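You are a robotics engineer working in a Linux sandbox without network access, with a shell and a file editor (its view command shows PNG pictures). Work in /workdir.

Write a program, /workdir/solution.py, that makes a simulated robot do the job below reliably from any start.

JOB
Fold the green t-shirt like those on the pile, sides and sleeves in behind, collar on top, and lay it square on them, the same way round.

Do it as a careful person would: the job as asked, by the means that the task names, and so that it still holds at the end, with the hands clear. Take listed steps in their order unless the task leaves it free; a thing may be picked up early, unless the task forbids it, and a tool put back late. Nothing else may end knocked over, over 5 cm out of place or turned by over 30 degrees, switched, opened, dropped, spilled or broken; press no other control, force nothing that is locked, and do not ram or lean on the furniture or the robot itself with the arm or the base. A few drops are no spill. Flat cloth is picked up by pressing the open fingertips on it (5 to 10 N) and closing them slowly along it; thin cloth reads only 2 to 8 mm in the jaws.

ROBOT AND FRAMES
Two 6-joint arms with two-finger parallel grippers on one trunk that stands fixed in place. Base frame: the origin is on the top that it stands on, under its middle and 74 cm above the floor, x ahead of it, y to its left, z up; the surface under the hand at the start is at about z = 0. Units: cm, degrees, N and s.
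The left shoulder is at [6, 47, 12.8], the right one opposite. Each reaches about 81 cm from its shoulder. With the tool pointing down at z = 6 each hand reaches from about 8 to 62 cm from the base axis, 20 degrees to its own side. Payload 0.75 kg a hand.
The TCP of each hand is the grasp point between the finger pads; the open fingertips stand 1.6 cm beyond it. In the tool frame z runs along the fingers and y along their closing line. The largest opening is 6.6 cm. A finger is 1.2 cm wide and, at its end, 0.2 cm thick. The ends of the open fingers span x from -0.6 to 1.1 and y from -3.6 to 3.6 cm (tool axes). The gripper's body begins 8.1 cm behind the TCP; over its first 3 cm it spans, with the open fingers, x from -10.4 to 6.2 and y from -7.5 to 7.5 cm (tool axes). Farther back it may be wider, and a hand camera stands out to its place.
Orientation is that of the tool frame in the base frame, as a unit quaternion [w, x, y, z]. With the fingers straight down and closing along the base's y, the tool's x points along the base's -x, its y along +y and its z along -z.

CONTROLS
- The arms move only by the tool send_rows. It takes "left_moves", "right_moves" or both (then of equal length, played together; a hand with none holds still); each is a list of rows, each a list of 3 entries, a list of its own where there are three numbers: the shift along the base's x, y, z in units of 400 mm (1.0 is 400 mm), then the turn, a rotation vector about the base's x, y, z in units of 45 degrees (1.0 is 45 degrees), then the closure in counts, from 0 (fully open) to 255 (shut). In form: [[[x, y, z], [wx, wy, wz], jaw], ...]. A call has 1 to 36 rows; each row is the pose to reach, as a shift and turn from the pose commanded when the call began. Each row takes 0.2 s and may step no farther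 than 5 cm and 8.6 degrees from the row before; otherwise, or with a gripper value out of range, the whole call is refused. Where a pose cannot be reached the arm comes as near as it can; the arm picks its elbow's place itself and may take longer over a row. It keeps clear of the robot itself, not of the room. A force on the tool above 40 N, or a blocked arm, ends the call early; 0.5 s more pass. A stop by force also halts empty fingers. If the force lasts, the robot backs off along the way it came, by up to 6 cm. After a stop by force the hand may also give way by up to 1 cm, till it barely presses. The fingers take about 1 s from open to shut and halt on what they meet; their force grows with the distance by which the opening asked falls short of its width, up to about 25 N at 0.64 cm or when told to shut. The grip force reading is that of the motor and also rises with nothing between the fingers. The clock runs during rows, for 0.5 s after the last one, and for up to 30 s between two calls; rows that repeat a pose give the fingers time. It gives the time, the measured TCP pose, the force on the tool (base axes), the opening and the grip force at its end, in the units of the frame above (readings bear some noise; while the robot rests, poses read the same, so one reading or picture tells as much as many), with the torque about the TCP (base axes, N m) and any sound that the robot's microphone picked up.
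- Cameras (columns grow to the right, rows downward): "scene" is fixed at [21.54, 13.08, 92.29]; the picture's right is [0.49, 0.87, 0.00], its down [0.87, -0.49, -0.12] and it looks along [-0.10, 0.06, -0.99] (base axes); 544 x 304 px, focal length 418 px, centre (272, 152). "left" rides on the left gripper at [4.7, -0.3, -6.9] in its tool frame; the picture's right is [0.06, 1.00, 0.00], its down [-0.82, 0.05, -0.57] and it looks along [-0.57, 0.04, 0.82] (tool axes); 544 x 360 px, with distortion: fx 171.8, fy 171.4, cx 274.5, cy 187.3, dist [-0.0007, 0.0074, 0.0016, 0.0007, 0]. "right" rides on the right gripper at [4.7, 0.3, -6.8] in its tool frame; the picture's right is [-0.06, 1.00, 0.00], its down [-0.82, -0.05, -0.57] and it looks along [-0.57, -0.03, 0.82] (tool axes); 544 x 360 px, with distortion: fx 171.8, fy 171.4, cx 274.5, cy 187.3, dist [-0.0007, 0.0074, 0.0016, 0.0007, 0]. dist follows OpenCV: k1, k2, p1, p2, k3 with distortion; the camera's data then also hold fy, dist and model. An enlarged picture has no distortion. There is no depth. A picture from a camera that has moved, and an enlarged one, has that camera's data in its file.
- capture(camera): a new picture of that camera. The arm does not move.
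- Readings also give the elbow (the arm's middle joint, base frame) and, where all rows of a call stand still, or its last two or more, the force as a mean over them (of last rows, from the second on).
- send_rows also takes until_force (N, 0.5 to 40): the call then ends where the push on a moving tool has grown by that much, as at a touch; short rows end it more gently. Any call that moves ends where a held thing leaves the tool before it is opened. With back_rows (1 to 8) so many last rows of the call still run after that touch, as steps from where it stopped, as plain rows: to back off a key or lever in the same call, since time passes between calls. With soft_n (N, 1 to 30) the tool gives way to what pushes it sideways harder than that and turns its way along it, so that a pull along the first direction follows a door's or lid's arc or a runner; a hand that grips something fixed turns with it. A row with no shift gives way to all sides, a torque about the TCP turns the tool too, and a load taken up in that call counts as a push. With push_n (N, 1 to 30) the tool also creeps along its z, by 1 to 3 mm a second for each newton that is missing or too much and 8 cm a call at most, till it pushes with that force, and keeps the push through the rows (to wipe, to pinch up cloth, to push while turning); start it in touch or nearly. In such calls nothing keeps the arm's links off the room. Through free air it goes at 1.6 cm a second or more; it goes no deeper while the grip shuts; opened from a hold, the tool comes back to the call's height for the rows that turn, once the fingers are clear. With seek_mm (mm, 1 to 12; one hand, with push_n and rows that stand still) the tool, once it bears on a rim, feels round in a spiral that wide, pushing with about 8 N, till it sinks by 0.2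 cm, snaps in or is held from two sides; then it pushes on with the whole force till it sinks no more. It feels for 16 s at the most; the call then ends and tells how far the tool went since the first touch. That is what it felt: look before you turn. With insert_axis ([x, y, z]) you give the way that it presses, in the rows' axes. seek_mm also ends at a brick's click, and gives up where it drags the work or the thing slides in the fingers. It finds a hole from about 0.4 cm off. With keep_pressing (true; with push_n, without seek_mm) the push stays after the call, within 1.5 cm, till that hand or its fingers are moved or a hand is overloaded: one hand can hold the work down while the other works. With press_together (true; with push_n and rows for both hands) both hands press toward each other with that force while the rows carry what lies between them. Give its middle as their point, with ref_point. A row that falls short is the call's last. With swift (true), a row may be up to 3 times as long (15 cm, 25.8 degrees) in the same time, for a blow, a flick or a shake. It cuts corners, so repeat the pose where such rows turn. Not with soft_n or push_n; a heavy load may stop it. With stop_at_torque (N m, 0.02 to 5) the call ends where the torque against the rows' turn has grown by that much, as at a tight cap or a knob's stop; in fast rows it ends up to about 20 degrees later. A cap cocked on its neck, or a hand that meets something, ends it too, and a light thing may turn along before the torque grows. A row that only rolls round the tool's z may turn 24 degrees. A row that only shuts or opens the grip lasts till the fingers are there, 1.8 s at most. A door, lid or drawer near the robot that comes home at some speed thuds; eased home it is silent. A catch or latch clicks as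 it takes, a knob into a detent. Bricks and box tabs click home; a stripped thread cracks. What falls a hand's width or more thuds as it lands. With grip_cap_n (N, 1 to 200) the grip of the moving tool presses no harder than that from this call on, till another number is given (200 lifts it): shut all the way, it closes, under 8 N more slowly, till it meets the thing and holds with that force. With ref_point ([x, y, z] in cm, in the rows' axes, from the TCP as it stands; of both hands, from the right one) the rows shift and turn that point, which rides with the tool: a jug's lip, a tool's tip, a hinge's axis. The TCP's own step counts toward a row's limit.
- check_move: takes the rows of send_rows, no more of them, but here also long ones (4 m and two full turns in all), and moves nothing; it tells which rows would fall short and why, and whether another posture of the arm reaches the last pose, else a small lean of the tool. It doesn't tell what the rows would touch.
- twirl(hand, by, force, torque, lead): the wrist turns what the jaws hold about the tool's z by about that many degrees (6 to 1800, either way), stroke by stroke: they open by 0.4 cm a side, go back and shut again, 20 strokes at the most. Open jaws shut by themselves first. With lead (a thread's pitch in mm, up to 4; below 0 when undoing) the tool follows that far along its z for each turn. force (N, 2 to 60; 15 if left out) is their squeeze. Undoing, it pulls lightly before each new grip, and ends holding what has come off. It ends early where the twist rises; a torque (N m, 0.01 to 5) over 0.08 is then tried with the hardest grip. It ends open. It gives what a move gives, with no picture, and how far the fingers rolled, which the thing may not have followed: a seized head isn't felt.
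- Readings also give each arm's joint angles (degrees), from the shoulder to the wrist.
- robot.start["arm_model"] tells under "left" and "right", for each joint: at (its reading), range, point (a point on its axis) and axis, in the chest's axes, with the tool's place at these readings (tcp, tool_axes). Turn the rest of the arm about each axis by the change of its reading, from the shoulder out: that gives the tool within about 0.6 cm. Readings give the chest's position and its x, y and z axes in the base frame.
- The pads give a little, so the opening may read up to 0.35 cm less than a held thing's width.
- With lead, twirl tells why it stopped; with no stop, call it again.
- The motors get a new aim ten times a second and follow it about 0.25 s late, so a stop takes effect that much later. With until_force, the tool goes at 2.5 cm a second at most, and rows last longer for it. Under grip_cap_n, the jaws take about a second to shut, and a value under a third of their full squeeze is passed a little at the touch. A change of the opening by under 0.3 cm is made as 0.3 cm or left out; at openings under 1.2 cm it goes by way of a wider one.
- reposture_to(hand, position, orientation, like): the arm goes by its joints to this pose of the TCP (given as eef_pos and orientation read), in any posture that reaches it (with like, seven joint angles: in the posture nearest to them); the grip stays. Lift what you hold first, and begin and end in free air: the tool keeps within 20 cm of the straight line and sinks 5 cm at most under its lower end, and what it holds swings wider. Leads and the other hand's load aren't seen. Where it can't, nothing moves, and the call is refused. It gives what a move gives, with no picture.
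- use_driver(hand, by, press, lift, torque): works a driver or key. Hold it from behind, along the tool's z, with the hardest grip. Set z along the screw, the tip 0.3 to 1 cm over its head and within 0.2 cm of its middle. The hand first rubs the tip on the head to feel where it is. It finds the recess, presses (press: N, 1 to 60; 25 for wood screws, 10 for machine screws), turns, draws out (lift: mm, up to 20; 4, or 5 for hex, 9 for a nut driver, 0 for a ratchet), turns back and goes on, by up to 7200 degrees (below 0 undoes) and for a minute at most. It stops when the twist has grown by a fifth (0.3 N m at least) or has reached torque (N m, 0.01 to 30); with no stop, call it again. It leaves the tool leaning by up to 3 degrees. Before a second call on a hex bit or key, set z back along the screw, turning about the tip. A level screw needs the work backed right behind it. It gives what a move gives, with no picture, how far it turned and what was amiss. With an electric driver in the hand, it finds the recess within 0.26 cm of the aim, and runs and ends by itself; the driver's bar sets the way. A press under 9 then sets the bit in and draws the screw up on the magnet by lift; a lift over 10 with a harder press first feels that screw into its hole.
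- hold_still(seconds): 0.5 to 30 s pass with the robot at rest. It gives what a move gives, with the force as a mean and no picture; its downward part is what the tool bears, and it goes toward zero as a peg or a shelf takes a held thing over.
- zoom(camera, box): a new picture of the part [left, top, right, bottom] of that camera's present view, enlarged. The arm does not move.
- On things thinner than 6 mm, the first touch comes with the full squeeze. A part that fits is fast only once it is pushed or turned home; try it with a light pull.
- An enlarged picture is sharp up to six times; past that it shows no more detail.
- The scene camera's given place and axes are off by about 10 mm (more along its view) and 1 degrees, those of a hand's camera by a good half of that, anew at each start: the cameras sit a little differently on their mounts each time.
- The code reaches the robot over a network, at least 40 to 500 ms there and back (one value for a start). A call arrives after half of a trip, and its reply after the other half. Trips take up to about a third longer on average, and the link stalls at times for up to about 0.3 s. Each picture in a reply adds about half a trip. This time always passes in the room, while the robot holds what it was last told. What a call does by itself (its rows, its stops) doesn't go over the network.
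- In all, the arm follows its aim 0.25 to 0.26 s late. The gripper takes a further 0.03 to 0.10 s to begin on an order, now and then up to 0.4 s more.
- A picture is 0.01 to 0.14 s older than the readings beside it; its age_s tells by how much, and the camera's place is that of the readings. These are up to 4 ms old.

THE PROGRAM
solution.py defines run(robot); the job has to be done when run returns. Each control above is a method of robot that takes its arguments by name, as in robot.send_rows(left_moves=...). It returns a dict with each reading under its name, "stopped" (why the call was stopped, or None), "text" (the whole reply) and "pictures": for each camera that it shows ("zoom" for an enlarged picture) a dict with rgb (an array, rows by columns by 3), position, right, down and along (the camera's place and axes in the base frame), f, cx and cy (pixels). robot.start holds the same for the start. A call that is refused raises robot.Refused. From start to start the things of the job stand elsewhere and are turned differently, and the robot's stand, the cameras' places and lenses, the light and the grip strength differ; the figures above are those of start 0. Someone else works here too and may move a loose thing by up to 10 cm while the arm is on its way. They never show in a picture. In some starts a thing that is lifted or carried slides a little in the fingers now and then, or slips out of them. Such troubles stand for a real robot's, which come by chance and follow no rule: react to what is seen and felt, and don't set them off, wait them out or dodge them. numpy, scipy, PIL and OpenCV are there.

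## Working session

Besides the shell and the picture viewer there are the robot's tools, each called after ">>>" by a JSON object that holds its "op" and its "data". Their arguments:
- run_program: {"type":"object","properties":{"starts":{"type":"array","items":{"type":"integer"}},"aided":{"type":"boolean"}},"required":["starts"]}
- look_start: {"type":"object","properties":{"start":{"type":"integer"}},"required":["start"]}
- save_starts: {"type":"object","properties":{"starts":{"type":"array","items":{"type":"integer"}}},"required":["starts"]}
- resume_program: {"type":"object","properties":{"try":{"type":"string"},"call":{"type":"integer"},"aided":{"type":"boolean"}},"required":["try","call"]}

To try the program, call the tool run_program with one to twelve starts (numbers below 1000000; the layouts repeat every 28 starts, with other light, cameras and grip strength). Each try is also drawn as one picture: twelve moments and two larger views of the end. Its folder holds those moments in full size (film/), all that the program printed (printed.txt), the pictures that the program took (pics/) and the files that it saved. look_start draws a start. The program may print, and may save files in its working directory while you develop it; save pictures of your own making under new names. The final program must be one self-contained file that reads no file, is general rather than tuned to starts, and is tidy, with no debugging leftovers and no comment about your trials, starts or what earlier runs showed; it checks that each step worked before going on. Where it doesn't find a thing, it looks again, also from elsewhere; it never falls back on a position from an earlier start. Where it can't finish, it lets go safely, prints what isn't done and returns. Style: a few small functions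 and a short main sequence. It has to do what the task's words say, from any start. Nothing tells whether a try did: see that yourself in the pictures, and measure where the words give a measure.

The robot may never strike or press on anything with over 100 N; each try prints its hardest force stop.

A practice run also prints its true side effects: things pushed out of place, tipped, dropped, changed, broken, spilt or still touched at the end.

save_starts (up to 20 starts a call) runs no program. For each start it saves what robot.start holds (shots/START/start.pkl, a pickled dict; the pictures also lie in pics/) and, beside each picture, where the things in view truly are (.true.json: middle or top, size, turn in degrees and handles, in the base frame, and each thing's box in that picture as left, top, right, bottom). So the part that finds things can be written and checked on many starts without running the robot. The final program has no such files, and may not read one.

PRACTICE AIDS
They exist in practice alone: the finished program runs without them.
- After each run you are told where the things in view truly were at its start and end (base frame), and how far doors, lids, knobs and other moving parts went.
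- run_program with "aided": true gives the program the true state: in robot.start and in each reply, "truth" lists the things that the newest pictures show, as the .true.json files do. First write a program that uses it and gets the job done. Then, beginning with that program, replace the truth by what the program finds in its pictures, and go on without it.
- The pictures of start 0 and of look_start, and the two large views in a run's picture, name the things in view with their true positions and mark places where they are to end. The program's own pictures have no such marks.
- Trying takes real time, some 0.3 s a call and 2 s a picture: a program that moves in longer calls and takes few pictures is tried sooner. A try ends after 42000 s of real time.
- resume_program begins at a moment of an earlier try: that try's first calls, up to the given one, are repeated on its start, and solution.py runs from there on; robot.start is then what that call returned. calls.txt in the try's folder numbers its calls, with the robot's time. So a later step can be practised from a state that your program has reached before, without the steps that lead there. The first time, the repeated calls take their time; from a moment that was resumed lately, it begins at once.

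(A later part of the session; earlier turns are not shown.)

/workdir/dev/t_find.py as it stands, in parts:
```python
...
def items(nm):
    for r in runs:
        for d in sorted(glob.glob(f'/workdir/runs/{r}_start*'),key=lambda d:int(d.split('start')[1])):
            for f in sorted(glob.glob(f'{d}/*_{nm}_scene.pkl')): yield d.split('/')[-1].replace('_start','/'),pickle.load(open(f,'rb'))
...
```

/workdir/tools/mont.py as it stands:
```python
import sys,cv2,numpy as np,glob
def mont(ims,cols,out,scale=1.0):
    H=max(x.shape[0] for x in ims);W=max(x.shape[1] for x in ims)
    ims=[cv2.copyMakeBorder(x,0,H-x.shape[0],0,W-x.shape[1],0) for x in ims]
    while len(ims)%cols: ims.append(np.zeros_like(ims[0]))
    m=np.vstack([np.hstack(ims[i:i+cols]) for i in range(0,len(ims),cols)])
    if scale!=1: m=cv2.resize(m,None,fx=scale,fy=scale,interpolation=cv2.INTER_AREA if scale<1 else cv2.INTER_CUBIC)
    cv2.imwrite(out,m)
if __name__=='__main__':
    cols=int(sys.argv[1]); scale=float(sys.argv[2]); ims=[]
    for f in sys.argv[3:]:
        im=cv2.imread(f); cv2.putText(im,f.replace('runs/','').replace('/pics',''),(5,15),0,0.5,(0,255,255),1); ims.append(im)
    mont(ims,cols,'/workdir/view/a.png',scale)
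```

View /workdir/runs/012_start5/film.png

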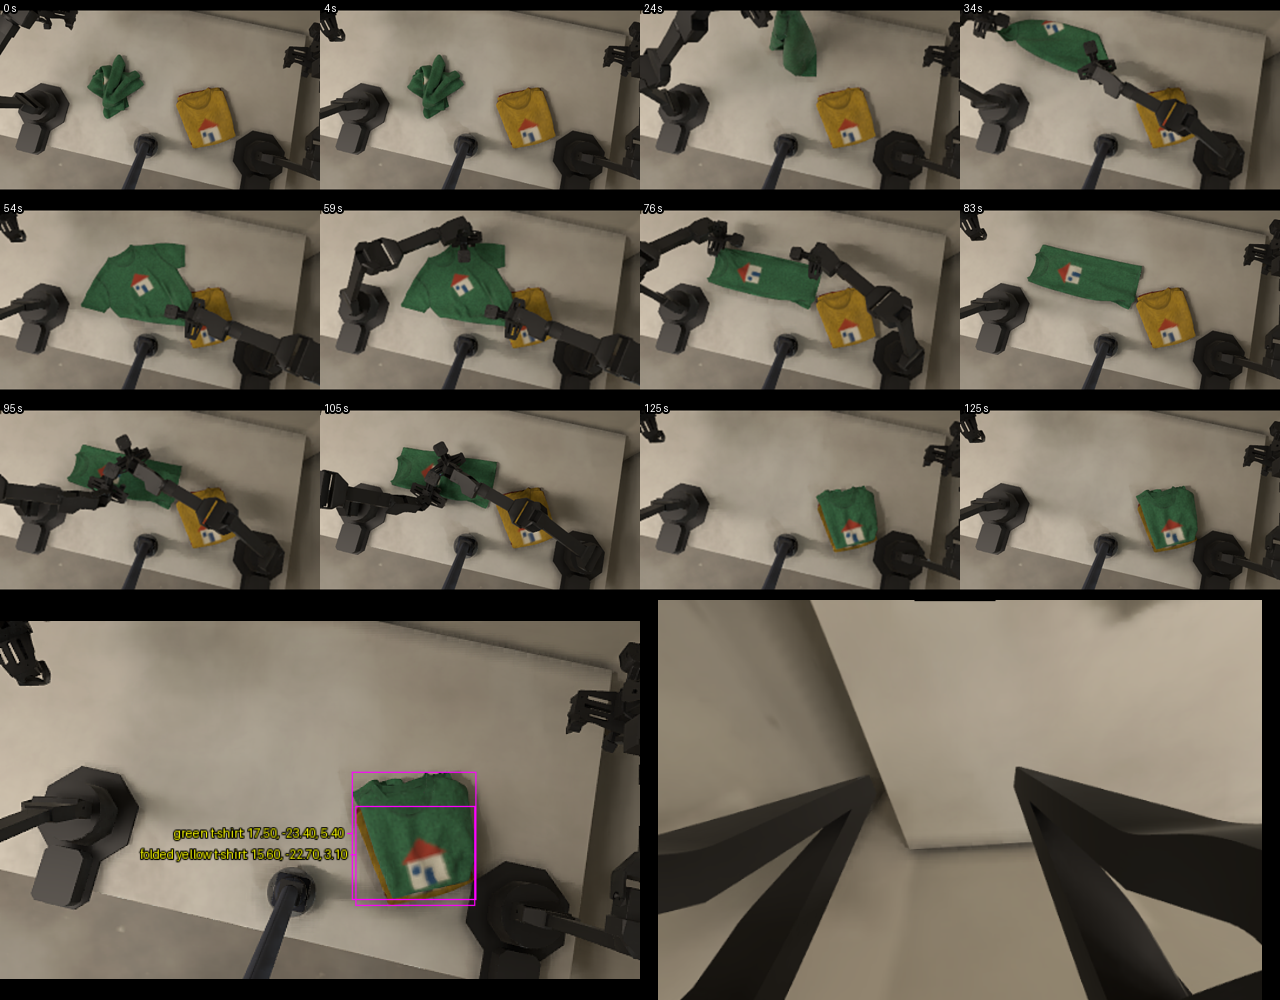

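```bash
cd /workdir; cat > tools/key.sh <<'E'
#!/bin/bash
# key.sh run starts...
r=$1; shift
for s in "$@"; do echo "== $s"; grep -E '^(START|GRASP|STRIP|PILE|DROPS|FAILED|RESULT|NOTE)|!! (stopped|the .* leant|.*out of reach)' /workdir/runs/${r}_start$s/log.txt | sed -E 's/np.float64//g; s/array//g; s/([0-9]\.[0-9][0-9])[0-9]+/\1/g; s/ +/ /g' | cut -c1-200; done
E
chmod +x tools/key.sh; tools/key.sh 012 2 3 4 5 6 7 9 12 22 23; ls runs/012_start5 | head -40; cat tools/show.py; cat src/z_dbg.py
```

```text
== 2
START 2 {'CROSS': {'left': (-15, 30), 'right': (45, 30)}, 'INSET': 2.8, 'CARRY_HEIGHT': 22, 'FORCE': 12}
GRASP {'left': ([3.9, 16.9, 1.6, 2.3, 0.0, 0.0], [0.0, -0.1, 0.1], 0.44)}
GRASP {'right': ([31.7, 13.8, 1.9, 26.8, 37.5, 18.9], [-0.1, 0.5, 0.3], 0.42)}
GRASP {'left': ([40.5, 11.0, 1.6, -154.7, 0.0, 0.0], [0.2, -0.0, 0.1], 0.42)}
STRIP Oblong(middle=([26.45, 11.81]), up=([0.06, 0.99]), length=(46.28), width=(19.42), sticks_out=(1.47))
PILE Oblong(middle=([ 12.67, -22.82 ]), up=([0.98, 0.19]), length=(23.62), width=(20.61), sticks_out=(0.38))
DROPS {'left': [3.0, -18.0, 7.0, -94.0, 0.0, -20.0], 'right': [8.0, -32.0, 7.0, -34.0, 0.0, -15.0]}
GRASP {'left': ([21.2, 13.2, 1.9, -18.5, 28.4, -9.5], [0.5, -0.3, 0.4], 0.79), 'right': ([35.7, 13.0, 1.9, 41.5, 27.0, 23.8], [-0.6, 1.0, 0.6], 0.57)}
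 !! left hand out of reach, approached as far as the arm can: row 10 (row 10: the arm would meet the other arm; short by 0.6 cm and 1.0 degrees)
 !! the right forearm leant on something, up to 4 N
 !! left hand out of reach, approached as far as the arm can: row 1 (row 1: the arm would meet the other arm; short by 3.2 cm and 7.0 degrees)
 !! the right forearm leant on something, up to 5 N
 !! the right forearm leant on something, up to 27 N
 !! stopped in row 6 (left hand): the arm was blocked (hand on the other arm); the commanded pose is now the measured one
FAILED stopped in row 6 (left hand): the arm was blocked (hand on the other arm); the commanded pose is now the measured one
== 3
START 3 {'CROSS': {'left': (90, -18), 'right': (90, 30)}, 'INSET': 2.2, 'CARRY_HEIGHT': 11}
GRASP {'left': ([8.0, 15.8, 1.6, 11.7, 0.0, 0.0], [-0.0, -0.2, 0.5], 0.54)}
GRASP {'right': ([31.9, 11.7, 1.9, 26.3, 26.9, 13.3], [0.4, 0.3, 0.0], 0.4)}
GRASP {'left': ([42.4, 13.5, 1.6, -153.4, 0.0, 0.0], [0.1, -0.1, 0.3], 0.32)}
STRIP Oblong(middle=([28.87, 12.07]), up=([-0.00, 0.99]), length=(47.32), width=(19.92), sticks_out=(0.55))
PILE Oblong(middle=([ 14.65, -25.11]), up=([0.99, 0.00]), length=(23.29), width=(20.74), sticks_out=(0.21))
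FAILED the right hand cannot get there
== 4
START 4 {'CROSS': {'left': (90, -18), 'right': (90, 30)}, 'INSET': 1.2, 'CARRY_HEIGHT': 22, 'SIDE': 42}
GRASP {'left': ([6.8, 16.4, 1.6, 9.4, 0.0, 0.0], [0.1, -0.0, 0.3], 0.36)}
GRASP {'right': ([31.9, 12.0, 1.9, 30.5, 25.9, 15.2], [-0.2, 0.5, 0.3], 0.4)}
GRASP {'left': ([41.9, 11.7, 1.6, -155.1, 0.0, 0.0], [0.2, -0.1, 0.3], 0.2)}
STRIP Oblong(middle=([25.43, 9.85]), up=([-0.02, 0.99]), length=(47.25), width=(18.75), sticks_out=(2.15))
PILE Oblong(middle=([ 12.19, -25.82 ]), up=([ 0.97, -0.22]), length=(23.41), width=(20.75), sticks_out=(0.32))
DROPS {'left': [9.0, -13.0, 7.0, -13.0, 0.0, -20.0], 'right': [4.0, -32.0, 7.0, -13.0, 0.0, -30.0]}
GRASP {'left': ([19.7, 11.1, 1.7, 91.3, 0.4, -18.0], [0.2, -0.2, -0.1], 0.32), 'right': ([36.0, 12.8, 1.9, 91.3, -0.8, 36.0], [-0.7, 0.6, 0.5], 0.32)}
== 5
START 5 {'CROSS': {'left': (-15, 30), 'right': (45, 30)}, 'INSET': 2.8, 'CARRY_HEIGHT': 15, 'SHOVE': 2, 'LINE_TWIST': 20}
GRASP {'left': ([9.2, 18.1, 1.6, 1.2, 0.0, 0.0], [-0.0, -0.3, 0.1], 0.4)}
GRASP {'right': ([31.4, 11.1, 1.9, 32.3, 20.3, 12.8], [0.2, 0.3, -0.0], 0.4)}
GRASP {'left': ([41.2, 10.1, 1.6, -165.0, 0.0, 0.0], [0.1, -0.1, 0.3], 0.32)}
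STRIP Oblong(middle=([29.66, 15.70]), up=([0.01, 0.99]), length=(48.39), width=(19.30), sticks_out=(0.85))
PILE Oblong(middle=([ 18.71, -23.08 ]), up=([0.86, 0.49]), length=(24.27), width=(21.09), sticks_out=(0.35))
DROPS {'left': [6.0, -22.0, 7.0, -75.0, -0.0, -35.0], 'right': [13.0, -33.0, 7.0, -15.0, 0.0, 0.0]}
GRASP {'left': ([19.6, 17.6, 1.9, -15.8, 28.9, -8.2], [0.2, -0.2, 0.0], 0.8), 'right': ([35.6, 17.6, 1.9, 44.2, 30.1, 29.3], [-0.6, 0.9, -0.0], 0.44)}
 !! left hand out of reach, approached as far as the arm can: row 12 (row 12: the arm would meet the other arm; short by 1.3 cm and 1.0 degrees)
 !! the right wrist leant on something, up to 6 N
 !! the right forearm leant on something, up to 16 N
== 6
START 6 {'CROSS': {'left': (90, -18), 'right': (90, 30)}, 'INSET': 1.2, 'CARRY_HEIGHT': 15, 'FORCE': 12, 'LINE_TWIST': 20}
GRASP {'left': ([8.4, 18.7, 1.6, -18.6, 0.0, 0.0], [-0.1, -0.1, 0.2], 0.44)}
GRASP {'right': ([37.8, 11.0, 1.9, 41.8, 22.4, 20.0], [-0.1, 0.5, -0.6], 0.44)}
GRASP {'left': ([40.3, 11.3, 1.6, -158.7, 0.0, 0.0], [0.2, -0.2, 0.3], 0.39)}
STRIP Oblong(middle=([28.43, 10.97]), up=([0.00, 0.99]), length=(47.50), width=(19.92), sticks_out=(1.15))
PILE Oblong(middle=([ 17.57, -25.47]), up=([ 0.96 , -0.26]), length=(23.75), width=(20.70), sticks_out=(0.36))
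DROPS {'left': [10.0, -14.0, 7.0, -15.0, 0.0, -20.0], 'right': [8.0, -32.0, 7.0, -15.0, 0.0, 0.0]}
GRASP {'left': ([18.3, 11.2, 1.7, 89.7, -0.1, -18.0], [0.8, -0.4, 0.5], 0.39), 'right': ([35.5, 13.8, 1.9, 89.7, 0.2, 36.0], [-0.5, 0.8, -0.7], 0.6)}
 !! left hand out of reach, approached as far as the arm can: row 1 (row 1: the arm can't take that pose from this posture; short by 0.0 cm and 3.0 degrees)
== 7
START 7 {'CROSS': {'left': (-15, 30), 'right': (45, 30)}, 'INSET': 3.3, 'CARRY_HEIGHT': 15, 'CROSS_OPENING': 6.6}
GRASP {'left': ([9.8, 15.1, 1.6, -21.2, 0.0, 0.0], [-0.0, -0.3, 0.1], 0.49)}
FAILED the hem could not be picked up
== 9
START 9 {'CROSS': {'left': (90, -18), 'right': (90, 30)}, 'INSET': 2.3, 'CARRY_HEIGHT': 15, 'SIDE': 42, 'CROSS_OPENING': 6.6}
GRASP {'left': ([4.3, 15.5, 1.6, -22.9, 0.0, 0.0], [-0.0, -0.1, 0.1], 0.38)}
GRASP {'right': ([27.2, 15.8, 1.9, 21.5, 44.7, 17.6], [0.5, 0.1, 0.5], 0.38)}
GRASP {'left': ([40.8, 11.4, 1.6, -151.8, 0.0, 0.0], [0.3, -0.1, 0.1], 0.4)}
STRIP Oblong(middle=([28.21, 10.13]), up=([0.01, 0.99]), length=(47.23), width=(20.54), sticks_out=(1.22))
PILE Oblong(middle=([ 11.58, -24.14]), up=([ 0.94, -0.33]), length=(23.62), width=(20.64), sticks_out=(0.43))
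DROPS {'left': [6.0, -11.0, 7.0, -20.0, 0.0, -20.0], 'right': [-1.0, -25.0, 7.0, -20.0, 0.0, 0.0]}
GRASP {'left': ([19.4, 13.4, 1.7, 89.2, -0.3, -18.0], [1.2, 0.0, 0.1], 0.65), 'right': ([34.7, 14.5, 1.9, 89.2, 0.5, 36.0], [-2.0, 0.9, 0.1], 0.61)}
 !! stopped in row 12 (right hand): the arm was blocked (hand on the other arm); the commanded pose is now the measured one
FAILED stopped in row 12 (right hand): the arm was blocked (hand on the other arm); the commanded pose is now the measured one
== 12
START 12 {'CROSS': {'left': (-15, 30), 'right': (45, 30)}, 'INSET': 2.0, 'CARRY_HEIGHT': 22, 'SHOVE': 2}
GRASP {'left': ([10.4, 4.3, 1.6, 25.4, 0.0, 0.0], [0.5, -0.8, -0.1], 0.41)}
GRASP {'right': ([30.5, 12.6, 1.9, 26.7, 26.8, 13.5], [-0.0, 0.5, -0.3], 0.37)}
GRASP {'left': ([41.2, 13.7, 1.6, -158.9, 0.0, 0.0], [0.2, 0.0, 0.1], 0.34)}
STRIP Oblong(middle=([26.50, 17.51]), up=([0.01, 0.99]), length=(46.96), width=(19.71), sticks_out=(0.70))
PILE Oblong(middle=([ 19.10, -19.23]), up=([0.95, 0.30]), length=(23.41), width=(20.36), sticks_out=(0.31))
DROPS {'left': [9.0, -19.0, 7.0, -88.0, 0.0, -21.0], 'right': [14.0, -33.0, 7.0, -28.0, 0.0, 0.0]}
GRASP {'left': ([19.0, 14.0, 1.9, -15.7, 28.9, -8.1], [0.2, -0.2, 0.6], 0.65), 'right': ([36.3, 15.6, 1.9, 44.3, 30.0, 29.4], [-0.5, 0.5, -0.0], 0.44)}
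 !! left hand out of reach, approached as far as the arm can: row 10 (row 10: the arm would meet the other arm; short by 2.3 cm and 3.0 degrees)
 !! left hand out of reach, approached as far as the arm can: row 2 (row 2: the arm would meet the other arm; short by 2.1 cm and 2.0 degrees)
 !! the right forearm leant on something, up to 6 N
 !! left hand out of reach, approached as far as the arm can: row 1 (row 1: the arm would meet the other arm; short by 3.2 cm and 5.0 degrees)
 !! the right forearm leant on something, up to 5 N
 !! left hand out of reach, approached as far as the arm can: row 1 (row 1: the arm would meet the other arm; short by 1.0 cm and 2.0 degrees)
 !! the right forearm leant on something, up to 8 N
 !! left hand out of reach, approached as far as the arm can: row 1 (row 1: the arm would meet the other arm; short by 2.0 cm and 5.0 degrees)
 !! right hand out of reach, approached as far as the arm can: row 1 (row 1: the arm would meet the other arm; short by 0.4 cm and 0.0 degrees)
 !! the right forearm leant on something, up to 9 N
 !! left hand out of reach, approached as far as the arm can: row 1 (row 1: the arm would meet the other arm; short by 1.9 cm and 5.0 degrees)
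 !! right hand out of reach, approached as far as the arm can: row 1 (row 1: the arm would meet the other arm; short by 0.5 cm and 1.0 degrees)
 !! the right forearm leant on something, up to 8 N
 !! left hand out of reach, approached as far as the arm can: row 1 (row 1: the arm would meet the other arm; short by 2.0 cm and 4.0 degrees)
 !! right hand out of reach, approached as far as the arm can: row 1 (row 1: the arm would meet the other arm; short by 0.5 cm and 1.0 degrees)
 !! the right forearm leant on something, up to 8 N
 !! left hand out of reach, approached as far as the arm can: row 1 (row 1: the arm would meet the other arm; short by 1.9 cm and 4.0 degrees)
 !! right hand out of reach, approached as far as the arm can: row 1 (row 1: the arm would meet the other arm; short by 0.6 cm and 1.0 degrees)
 !! the right forearm leant on something, up to 8 N
FAILED the arms do not get there
== 22
START 22 {'CROSS': {'left': (90, -18), 'right': (90, 30)}, 'INSET': 2.2, 'CARRY_HEIGHT': 22, 'SIDE': 44, 'FORCE': 12, 'LINE_TWIST': 20}
GRASP {'left': ([6.4, 15.4, 1.6, -2.4, 0.0, 0.0], [0.0, -0.3, -0.4], 0.45)}
GRASP {'right': ([31.5, 14.3, 1.9, 24.7, 32.7, 15.0], [0.5, 0.2, -0.1], 0.45)}
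GRASP {'left': ([40.3, 13.8, 1.6, -155.6, 0.0, 0.0], [0.2, 0.0, -0.2], 0.38)}
STRIP Oblong(middle=([25.38, 11.74]), up=([0.03, 0.99]), length=(47.36), width=(20.09), sticks_out=(1.28))
PILE Oblong(middle=([ 3.88, -24.45]), up=([0.99, 0.00]), length=(23.76), width=(20.91), sticks_out=(0.59))
DROPS {'left': [-5.0, -16.0, 7.0, 0.0, -17.0, -30.0], 'right': [-3.0, -32.0, 7.0, 0.0, 0.0, 0.0]}
GRASP {'left': ([18.8, 13.1, 1.7, 88.2, -0.6, -18.0], [0.5, -0.3, -0.5], 0.61), 'right': ([34.6, 13.0, 1.9, 88.2, 0.9, 30.0], [-0.7, 1.1, -0.6], 0.38)}
 !! left hand out of reach, approached as far as the arm can: row 22 (row 22: the arm would meet the robot's body; short by 1.4 cm and 0.0 degrees)
 !! left hand out of reach, approached as far as the arm can: row 1 (row 1: the arm would meet the robot's body; short by 1.0 cm and 1.0 degrees)
== 23
START 23 {'CROSS': {'left': (-15, 30), 'right': (45, 30)}, 'INSET': 2.0, 'CARRY_HEIGHT': 11, 'SIDE': 44, 'FORCE': 12, 'LINE_TWIST': 20}
GRASP {'left': ([8.4, 8.9, 1.6, 3.1, 0.0, 0.0], [0.1, -0.2, 0.1], 0.47)}
GRASP {'right': ([31.0, 14.1, 1.9, 31.3, 30.8, 18.7], [-0.1, 0.3, -0.0], 0.58)}
GRASP {'left': ([39.7, 11.3, 1.6, -152.3, 0.0, 0.0], [0.0, -0.1, 0.2], 0.5)}
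STRIP Oblong(middle=([27.79 , 18.18]), up=([0.00 , 0.99]), length=(46.68), width=(20.47), sticks_out=(1.02))
PILE Oblong(middle=([ 21.56, -22.50]), up=([0.87, 0.48]), length=(24.17), width=(20.88), sticks_out=(0.36))
DROPS {'left': [9.0, -20.0, 7.0, -76.0, 0.0, -26.0], 'right': [19.0, -33.0, 7.0, -16.0, 0.0, 0.0]}
FAILED the right hand cannot get there
002_run_left.pkl
003_run_right.pkl
004_survey_scene.pkl
006_takesleeve.survey_scene.pkl
009_pinch.lineup_left.pkl
012_pinch.lineup_left.pkl
017_takehem.survey_scene.pkl
020_pinch.lineup_right.pkl
023_pinch.lineup_right.pkl
030_takeshoulder.survey_scene.pkl
033_pinch.lineup_left.pkl
036_pinch.lineup_left.pkl
040_sidehang_scene.pkl
045_layonpile.survey_scene.pkl
046_layonpile.survey_scene.pkl
052_layonpile.lineup_left.pkl
053_layonpile.lineup_right.pkl
057_layonpile.lineup_left.pkl
058_layonpile.lineup_right.pkl
063_pinch.lineup_left.pkl
064_pinch.lineup_right.pkl
068_pinch.lineup_left.pkl
069_pinch.lineup_right.pkl
072_pinched_scene.pkl
075_carry_scene.pkl
078_placed_scene.pkl
082_end_scene.pkl
calls.txt
film
film.png
log.txt
pics
printed.txt
solution.py
"""show.py out cols scale files...: raw pictures of pkl files"""
import sys,pickle,cv2,numpy as np; sys.path.insert(0,'/workdir/tools')
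from mont import mont
ims=[]
for f in sys.argv[4:]:
    im=cv2.resize(np.ascontiguousarray(pickle.load(open(f,'rb'))['pic']['rgb'][...,::-1]),None,fx=float(sys.argv[3]),fy=float(sys.argv[3]),interpolation=cv2.INTER_CUBIC)
    im=np.pad(im,((0,int(360*float(sys.argv[3]))-im.shape[0]+1),(0,0),(0,0)))[:int(360*float(sys.argv[3]))]
    cv2.putText(im,f.split('runs/')[-1][:-4].replace('_start','/'),(4,14),0,.45,(0,0,255),1); ims.append(im)
mont(ims,int(sys.argv[2]),sys.argv[1])

# ---------------------------------------------------------------- development only
import os, pickle, time
def say(*a):
    with open('log.txt', 'a') as f: print(*a, file=f)
def snap(arms, camera, name):
    arms.robot.label = name; arms.robot.capture(camera=camera)
class Logged:
    def __init__(s, robot):
        s.r, s.start, s.Refused, s.n, s.t0, s.label, s.arms = robot, robot.start, robot.Refused, 0, time.time(), None, None
        s.reading = {k: v for k, v in robot.start.items() if k != 'pictures'}
    def note(s, what, o, t):
        s.n += 1; msg = f"#{s.n} {what} t={o.get('time')} real={time.time()-t:.0f}/{time.time()-s.t0:.0f}"
        if 'rows' in what:
            s.reading = {k: v for k, v in o.items() if k != 'pictures'}
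            for h in s.last:
                at = read_pose(o, h, s.last[h][3])
                msg += f" | {h[0]} {s.last[h].round(1).tolist()} err={(at-s.last[h]).round(1).tolist()} F={o[h+'_wrist_force']} w={o[h+'_gripper_width']}"
        for l in o['text'].split('\n'):
            if any(k in l for k in ('out of reach', 'stopped', 'sound', 'heard', 'left the', 'slip', 'short', 'leant')): msg += '\n    !! ' + l
        g = [x for x in o.get('truth') or [] if 'green' in x['name']]
        if g and 'rows' in what: g = g[0]; msg += f"\n      own={g.get('own_corners')} neck={g.get('neck')}"
        say(msg); return o
    def send_rows(s, **k):
        t = time.time(); n = len(k.get('left_moves') or k['right_moves']); return s.note(f'{stage()} rows={n}', s.r.send_rows(**k), t)
    def check_move(s, **k):
        t = time.time(); return s.note('check', s.r.check_move(**k), t)
    def capture(s, camera):
        t = time.time(); o = s.note('cap ' + camera, s.r.capture(camera=camera), t)
        name = s.label or stage(); s.label = None
        pickle.dump(dict(pic=o['pictures'][camera], truth=o.get('truth'), reading=s.reading, n=s.n), open(f'{s.n:03d}_{name}_{camera}.pkl', 'wb'))
        return o
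    def __getattr__(s, k): return getattr(s.r, k)
def stage():
    import sys
    f = sys._getframe(); names = []
    while f: names.append(f.f_code.co_name); f = f.f_back
    names = [n for n in names if n not in ('stage', 'send_rows', 'capture', 'move', 'picture', 'run', '_run', '<module>', 'set_jaws') and n in globals()]
    return '.'.join(names[::-1][-2:]).replace('_', '') or 'run'
_moves = Arms.moves
def _logged_moves(self, rows):
    self.robot.last = rows[-1]; return _moves(self, rows)
Arms.moves = _logged_moves
def start_id(robot):
    for i in range(30):
        s = pickle.load(open(f'/workdir/shots/{i}/start.pkl', 'rb'))
        if np.allclose(s['pictures']['scene']['position'], robot.start['pictures']['scene']['position'], atol=0.05): return i
_run = run
def run(robot):
    sid = int(os.getcwd().split('start')[-1]) if 'start' in os.getcwd() else start_id(robot)
    v = VARIANTS.get(sid, {}); globals().update(v); say('START', sid, v)
    try: _run(Logged(robot))
    except Exception:
        import traceback; say(traceback.format_exc()); raise
```

```bash
cd /workdir; cat > tools/crop.py <<'E'
"""crop.py out cols half files...: enlarged crops of scene pkl pictures around the yellow/green middle of truth or a given point"""
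import sys,pickle,cv2,numpy as np,os; sys.path.insert(0,'/workdir/tools')
from mont import mont
ims=[]; half=int(sys.argv[3])
for f in sys.argv[4:]:
    d=pickle.load(open(f,'rb')); p=d['pic']; rgb=p['rgb'].astype(int)
    g=(rgb[...,1]>rgb[...,0]+18)&(rgb[...,1]>rgb[...,2]+8)
    ys,xs=np.nonzero(g); cx,cy=(np.median(xs),np.median(ys)) if len(xs) else (272,152)
    S=int(os.environ.get('S',400))
    M=np.array([[S/2/half,0,S/2-cx*S/2/half],[0,S/2/half,S/2-cy*S/2/half]])
    im=cv2.warpAffine(np.ascontiguousarray(p['rgb'][...,::-1]),M,(S,S),flags=cv2.INTER_CUBIC)
    im=np.clip(im*1.3,0,255).astype(np.uint8)
    cv2.putText(im,f.split('runs/')[-1][:-4].replace('_start','/'),(4,14),0,.45,(0,0,255),1); ims.append(im)
mont(ims,int(sys.argv[2]),sys.argv[1])
E
F=""; for s in 4 5 6 22; do F="$F $(ls runs/012_start$s/*pinched*) $(ls runs/012_start$s/*carry_scene*) $(ls runs/012_start$s/*placed*) $(ls runs/012_start$s/*end_scene*)"; done; S=340 python3 tools/crop.py view/a.png 4 110 $F
F=""; for s in 1 2 3 4 5 6 9 12 22 23 25; do F="$F $(ls runs/012_start$s/*layonpile.survey_scene* | head -1)"; done; S=340 python3 tools/crop.py view/b.png 4 120 $F runs/012_start7/*failed*
```

```text
(no output)
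```

View /workdir/view/a.png

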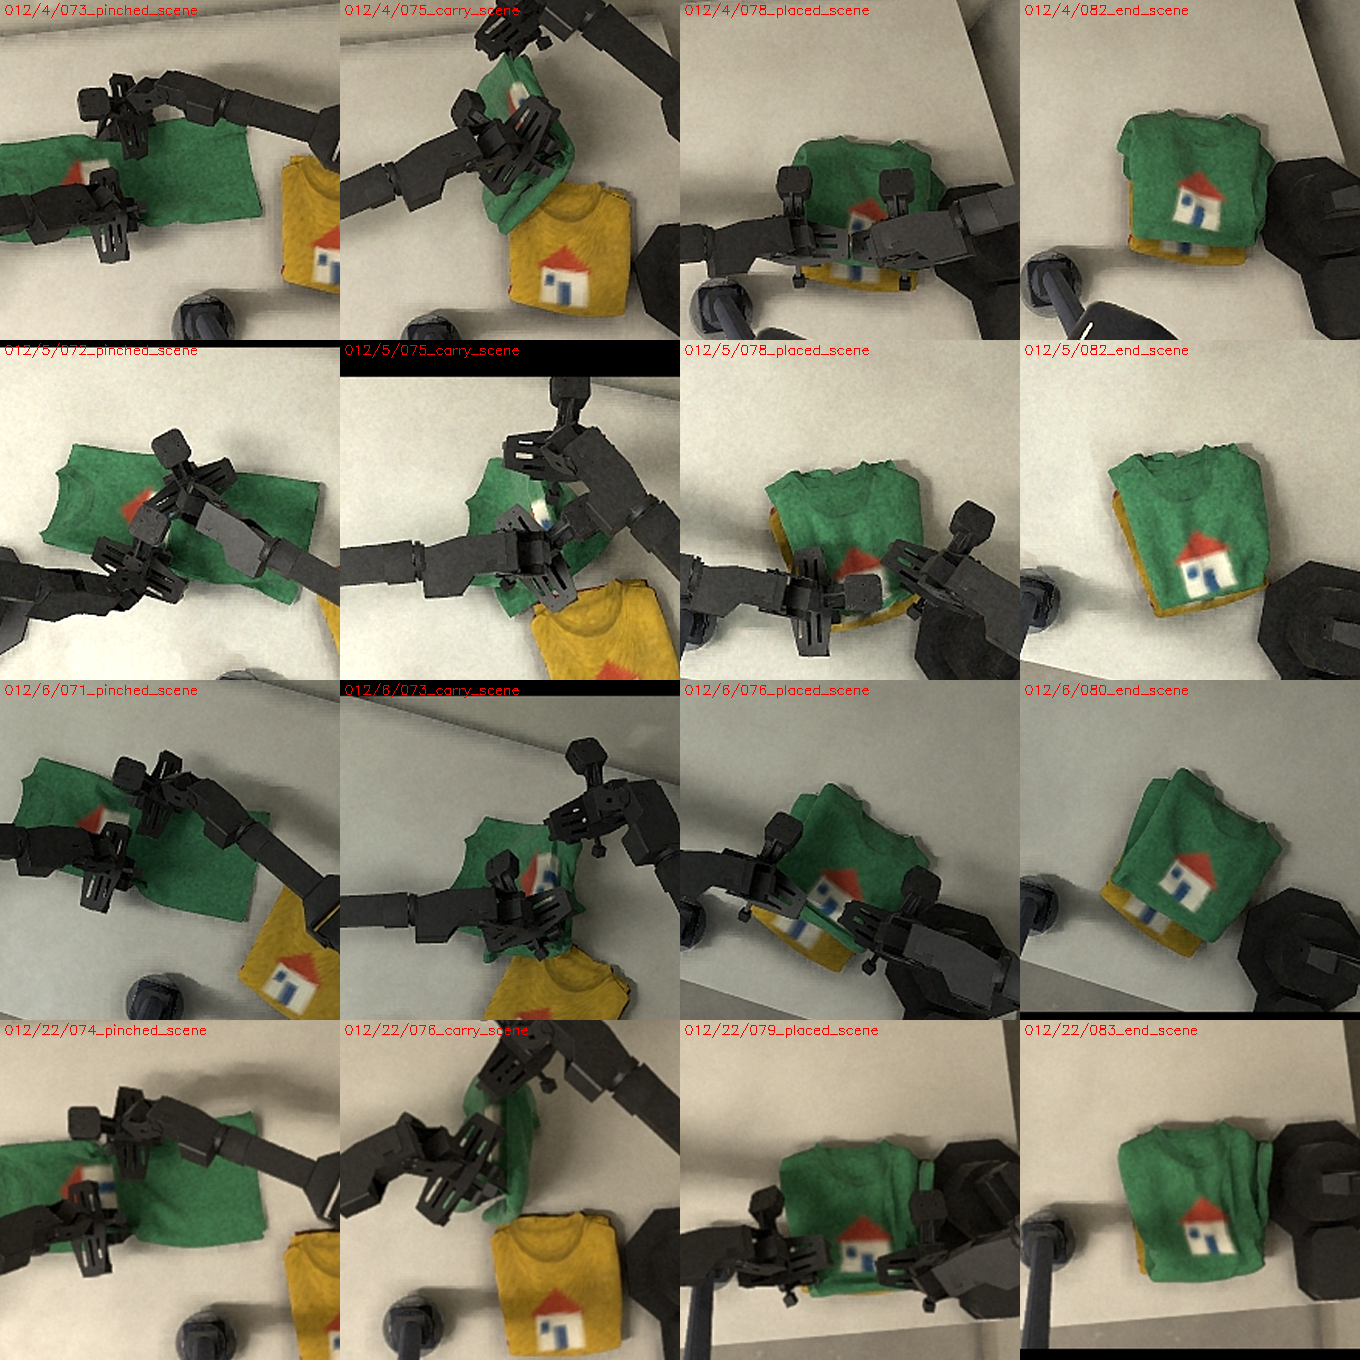

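View /workdir/view/b.png

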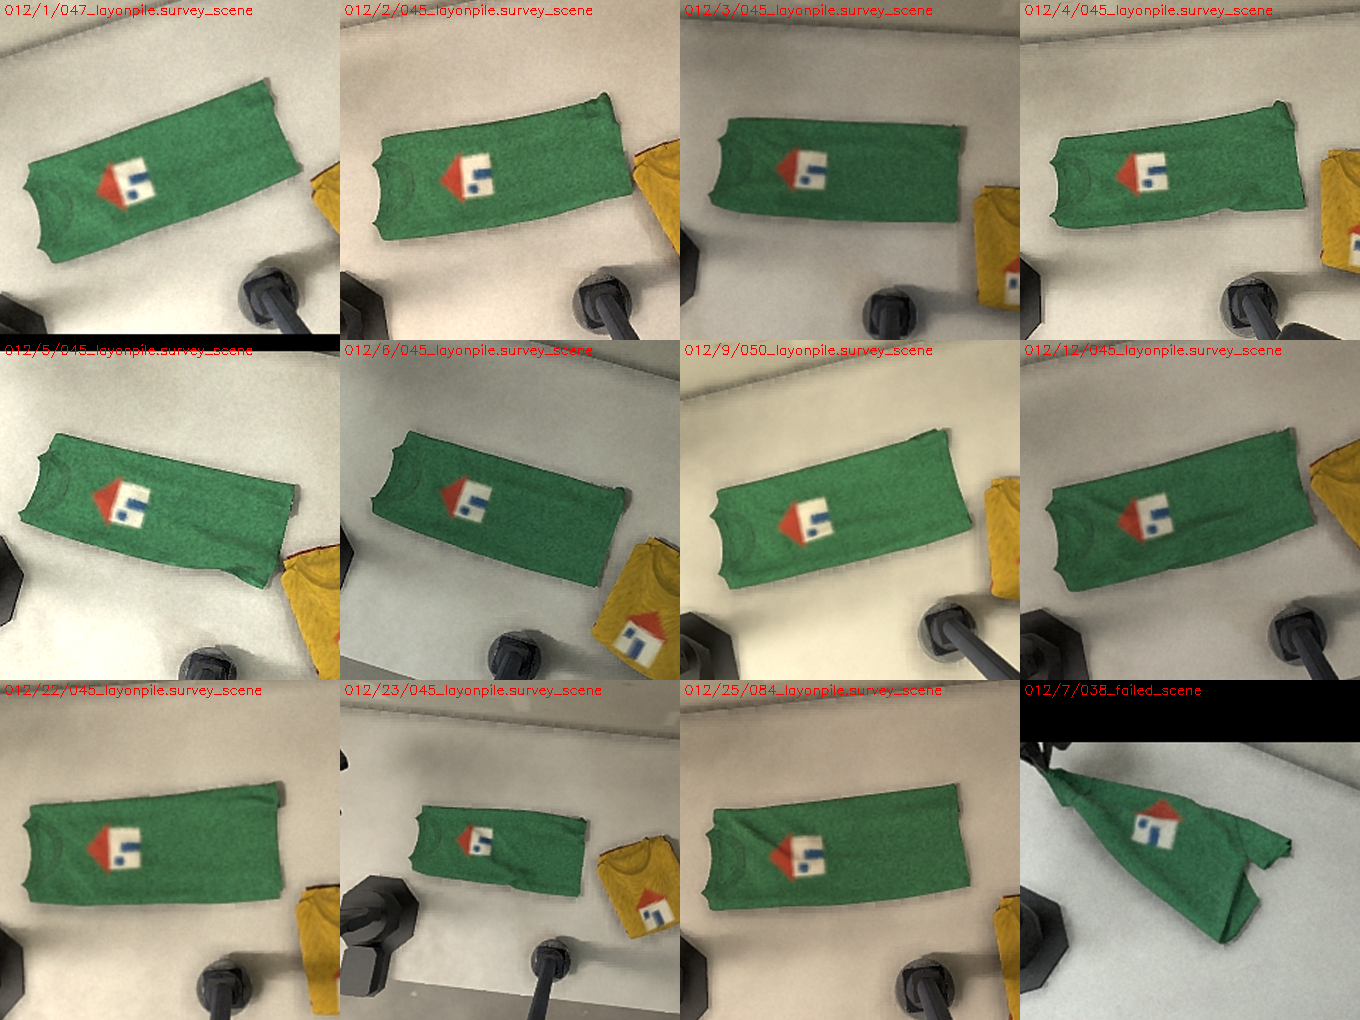

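```bash
cd /workdir; cat > tools/tr.py <<'E'
"""tr.py run starts: truth in the snapshots"""
import sys,pickle,glob,numpy as np
for s in sys.argv[2:]:
    for f in sorted(glob.glob(f'/workdir/runs/{sys.argv[1]}_start{s}/*_scene.pkl')):
        if not any(k in f for k in ('pinched','carry','placed','end','failed')): continue
        d=pickle.load(open(f,'rb')); o=[]
        for t in d['truth'] or []:
            if 'folded' in t['name']: o.append((t['name'][7:10],t.get('middle'),t.get('turn')))
        r=d['reading']
        print(s,f.split('/')[-1][:-10],o,r['left_eef_pos'],r['right_eef_pos'],r['left_gripper_width'],r['right_gripper_width'])
E
python3 tools/tr.py 012 4 5 6 22; python3 - <<'E'
import pickle,glob
d=pickle.load(open(glob.glob('/workdir/runs/012_start5/*end_scene.pkl')[0],'rb'))
for t in d['truth']: print(t)
d=pickle.load(open(glob.glob('/workdir/runs/012_start25/*failed_scene.pkl')[0],'rb'))
print({k:v for k,v in d['reading'].items() if k.startswith('right')})
E
tail -8 runs/012_start3/log.txt | cut -c1-250;  tail -12 runs/012_start23/log.txt | cut -c1-250; python3 tools/show.py view/a.png 2 1.2 runs/012_start25/*failed* runs/012_start9/*failed* runs/012_start2/*failed* runs/012_start1/*failed*
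```

```text
4 073_pinched [('yel', None, None)] [19.9, 10.82, 1.65] [35.35, 13.4, 2.44] 0.32 0.32
4 075_carry [('yel', None, None)] [26.48, -19.61, 20.92] [42.3, -18.02, 20.1] 0.32 0.32
4 078_placed [('yel', None, None)] [9.14, -13.67, 6.3] [4.77, -31.84, 6.87] 0.32 0.28
4 082_end [('yel', None, None)] [29.14, 52.58, 24.92] [40.15, -46.98, 20.17] 6.6 6.6
5 072_pinched [('yel', None, None), ('red', None, None)] [19.74, 17.47, 1.95] [35.05, 18.47, 1.91] 0.8 0.44
5 075_carry [('yel', None, None), ('red', None, None)] [26.84, -10.28, 14.96] [41.36, -5.13, 15.45] 0.8 0.44
5 078_placed [('yel', None, None), ('red', None, None)] [6.19, -22.6, 7.3] [13.28, -33.04, 7.73] 0.72 0.4
5 082_end [('yel', None, None), ('red', None, None)] [29.41, 51.6, 24.71] [40.04, -46.8, 20.44] 6.6 6.6
6 071_pinched [('yel', None, None)] [19.1, 10.81, 2.18] [34.98, 14.63, 1.24] 0.39 0.6
6 073_carry [('yel', None, None), ('red', None, None)] [26.64, -20.01, 13.15] [44.19, -17.11, 12.25] 0.36 0.47
6 076_placed [('yel', None, None)] [8.86, -14.16, 6.77] [8.79, -31.87, 6.59] 0.36 0.47
6 080_end [('yel', None, None)] [29.64, 52.46, 24.19] [40.02, -46.97, 20.17] 6.55 6.58
22 074_pinched [('yel', None, None), ('red', None, None)] [19.21, 12.8, 1.18] [33.85, 14.12, 1.31] 0.61 0.38
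22 076_carry [('yel', None, None), ('red', None, None)] [19.82, -14.4, 20.36] [35.55, -16.39, 20.04] 0.45 0.38
22 079_placed [('yel', None, None)] [-3.87, -16.17, 6.69] [-2.75, -32.51, 6.45] 0.45 0.38
22 083_end [] [29.65, 52.23, 24.78] [39.85, -47.15, 20.25] 6.59 6.56
{'name': 'green t-shirt', 'centre': [17.5, -23.4, 5.4], 'corners': [[22.9, -7.7, 3.1], [3.3, -20.0, 5.6], [10.5, -34.4, 6.0], [31.8, -26.5, 4.2]], 'top_z': 7.8, 'own_corners': [[26.3, -11.5, 5.1], [29.5, -24.1, 5.3], [23.7, -21.5, 5.4], [21.6, -26.1, 4.6]], 'lies_open': 0.28, 'neck': [26.5, -17.3, 5.7]}
{'name': 'folded yellow t-shirt', 'centre': [15.6, -22.7, 3.1], 'size': [21.5, 24.4, 2.1], 'yaw': -61.0, 'tilt': 0, 'foot_top_z': [2.1, 4.1]}
{'name': 'folded red t-shirt', 'centre': [17.2, -22.5, 1.0], 'size': [21.5, 24.4, 2.1], 'yaw': -63.0, 'tilt': 0, 'foot_top_z': [-0.2, 2.2]}
{'right_eef_pos': [9.44, -33.75, 11.24], 'right_orientation': [-0.002, -0.024, 0.999, 0.03], 'right_wrist_force': [-1.1, 3.9, -0.2], 'right_torque': [-0.08, -0.01, -0.03], 'right_gripper_width': 0.4, 'right_grip_force': 8.0, 'right_joint angles': [73.7, -43.9, 0.0, 148.1, 1.3, 72.6, 70.4], 'right_elbow': [1.41, -62.8, 38.61], "right joints allow a turn about the tool's z of": [100.0, -240.0]}
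#58 check t=None real=1/2966
    !! right hand would fall short: row 4 (row 4: the arm would meet the robot's body; short by 3.7 cm and 0.0 degrees; no clear posture reaches the last pose from here)
#59 check t=None real=1/2967
    !! right hand would fall short: row 4 (row 4: the arm would meet the robot's body; short by 4.0 cm and 0.0 degrees; no clear posture reaches the last pose from here)
#60 check t=None real=1/2968
    !! right hand would fall short: row 4 (row 4: the arm would meet the robot's body; short by 3.3 cm and 0.0 degrees; no clear posture reaches the last pose from here; it does with the tool turned by [-15.0, -23.0, 13.0] degrees about the base axes
FAILED the right hand cannot get there
#61 cap scene t=None real=1/2969
      own=[[20.0, -5.1, 0.2], [32.7, -4.6, 0.2], [21.8, 30.1, 1.3], [26.7, 23.6, 0.1]] neck=[27.6, 40.7, 0.2]
#59 check t=None real=1/3094
#60 check t=None real=1/3094
#61 pinch.lineup rows=15 t=101.1 real=10/3104 | l [19.6, 18.3, 8.9, -15.1, 29.0, -7.8] err=[-0.4, -0.3, 2.5, -0.1, 2.1, -0.9] F=[0.5, -0.6, 1.8] w=4.39 | r [36.0, 18.7, 8.9, 59.9, 24.1, 41.5] err=[0.2, 0.0, -0.1, -0.3, -0.3, -0.7] F=[-0.1, 0.5, 2.2] 
      own=[[20.0, -5.1, 0.2], [32.7, -4.6, 0.2], [21.8, 30.1, 1.3], [26.7, 23.6, 0.1]] neck=[27.6, 40.7, 0.2]
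#62 cap left t=None real=2/3106
REG left 7 [-0.3 -1.5] 1.0
#63 cap right t=None real=3/3109
REG right 7 [-0.2 -3.5] 1.0
#64 check t=None real=1/3110
FAILED the right hand cannot get there
#65 cap scene t=None real=1/3111
```

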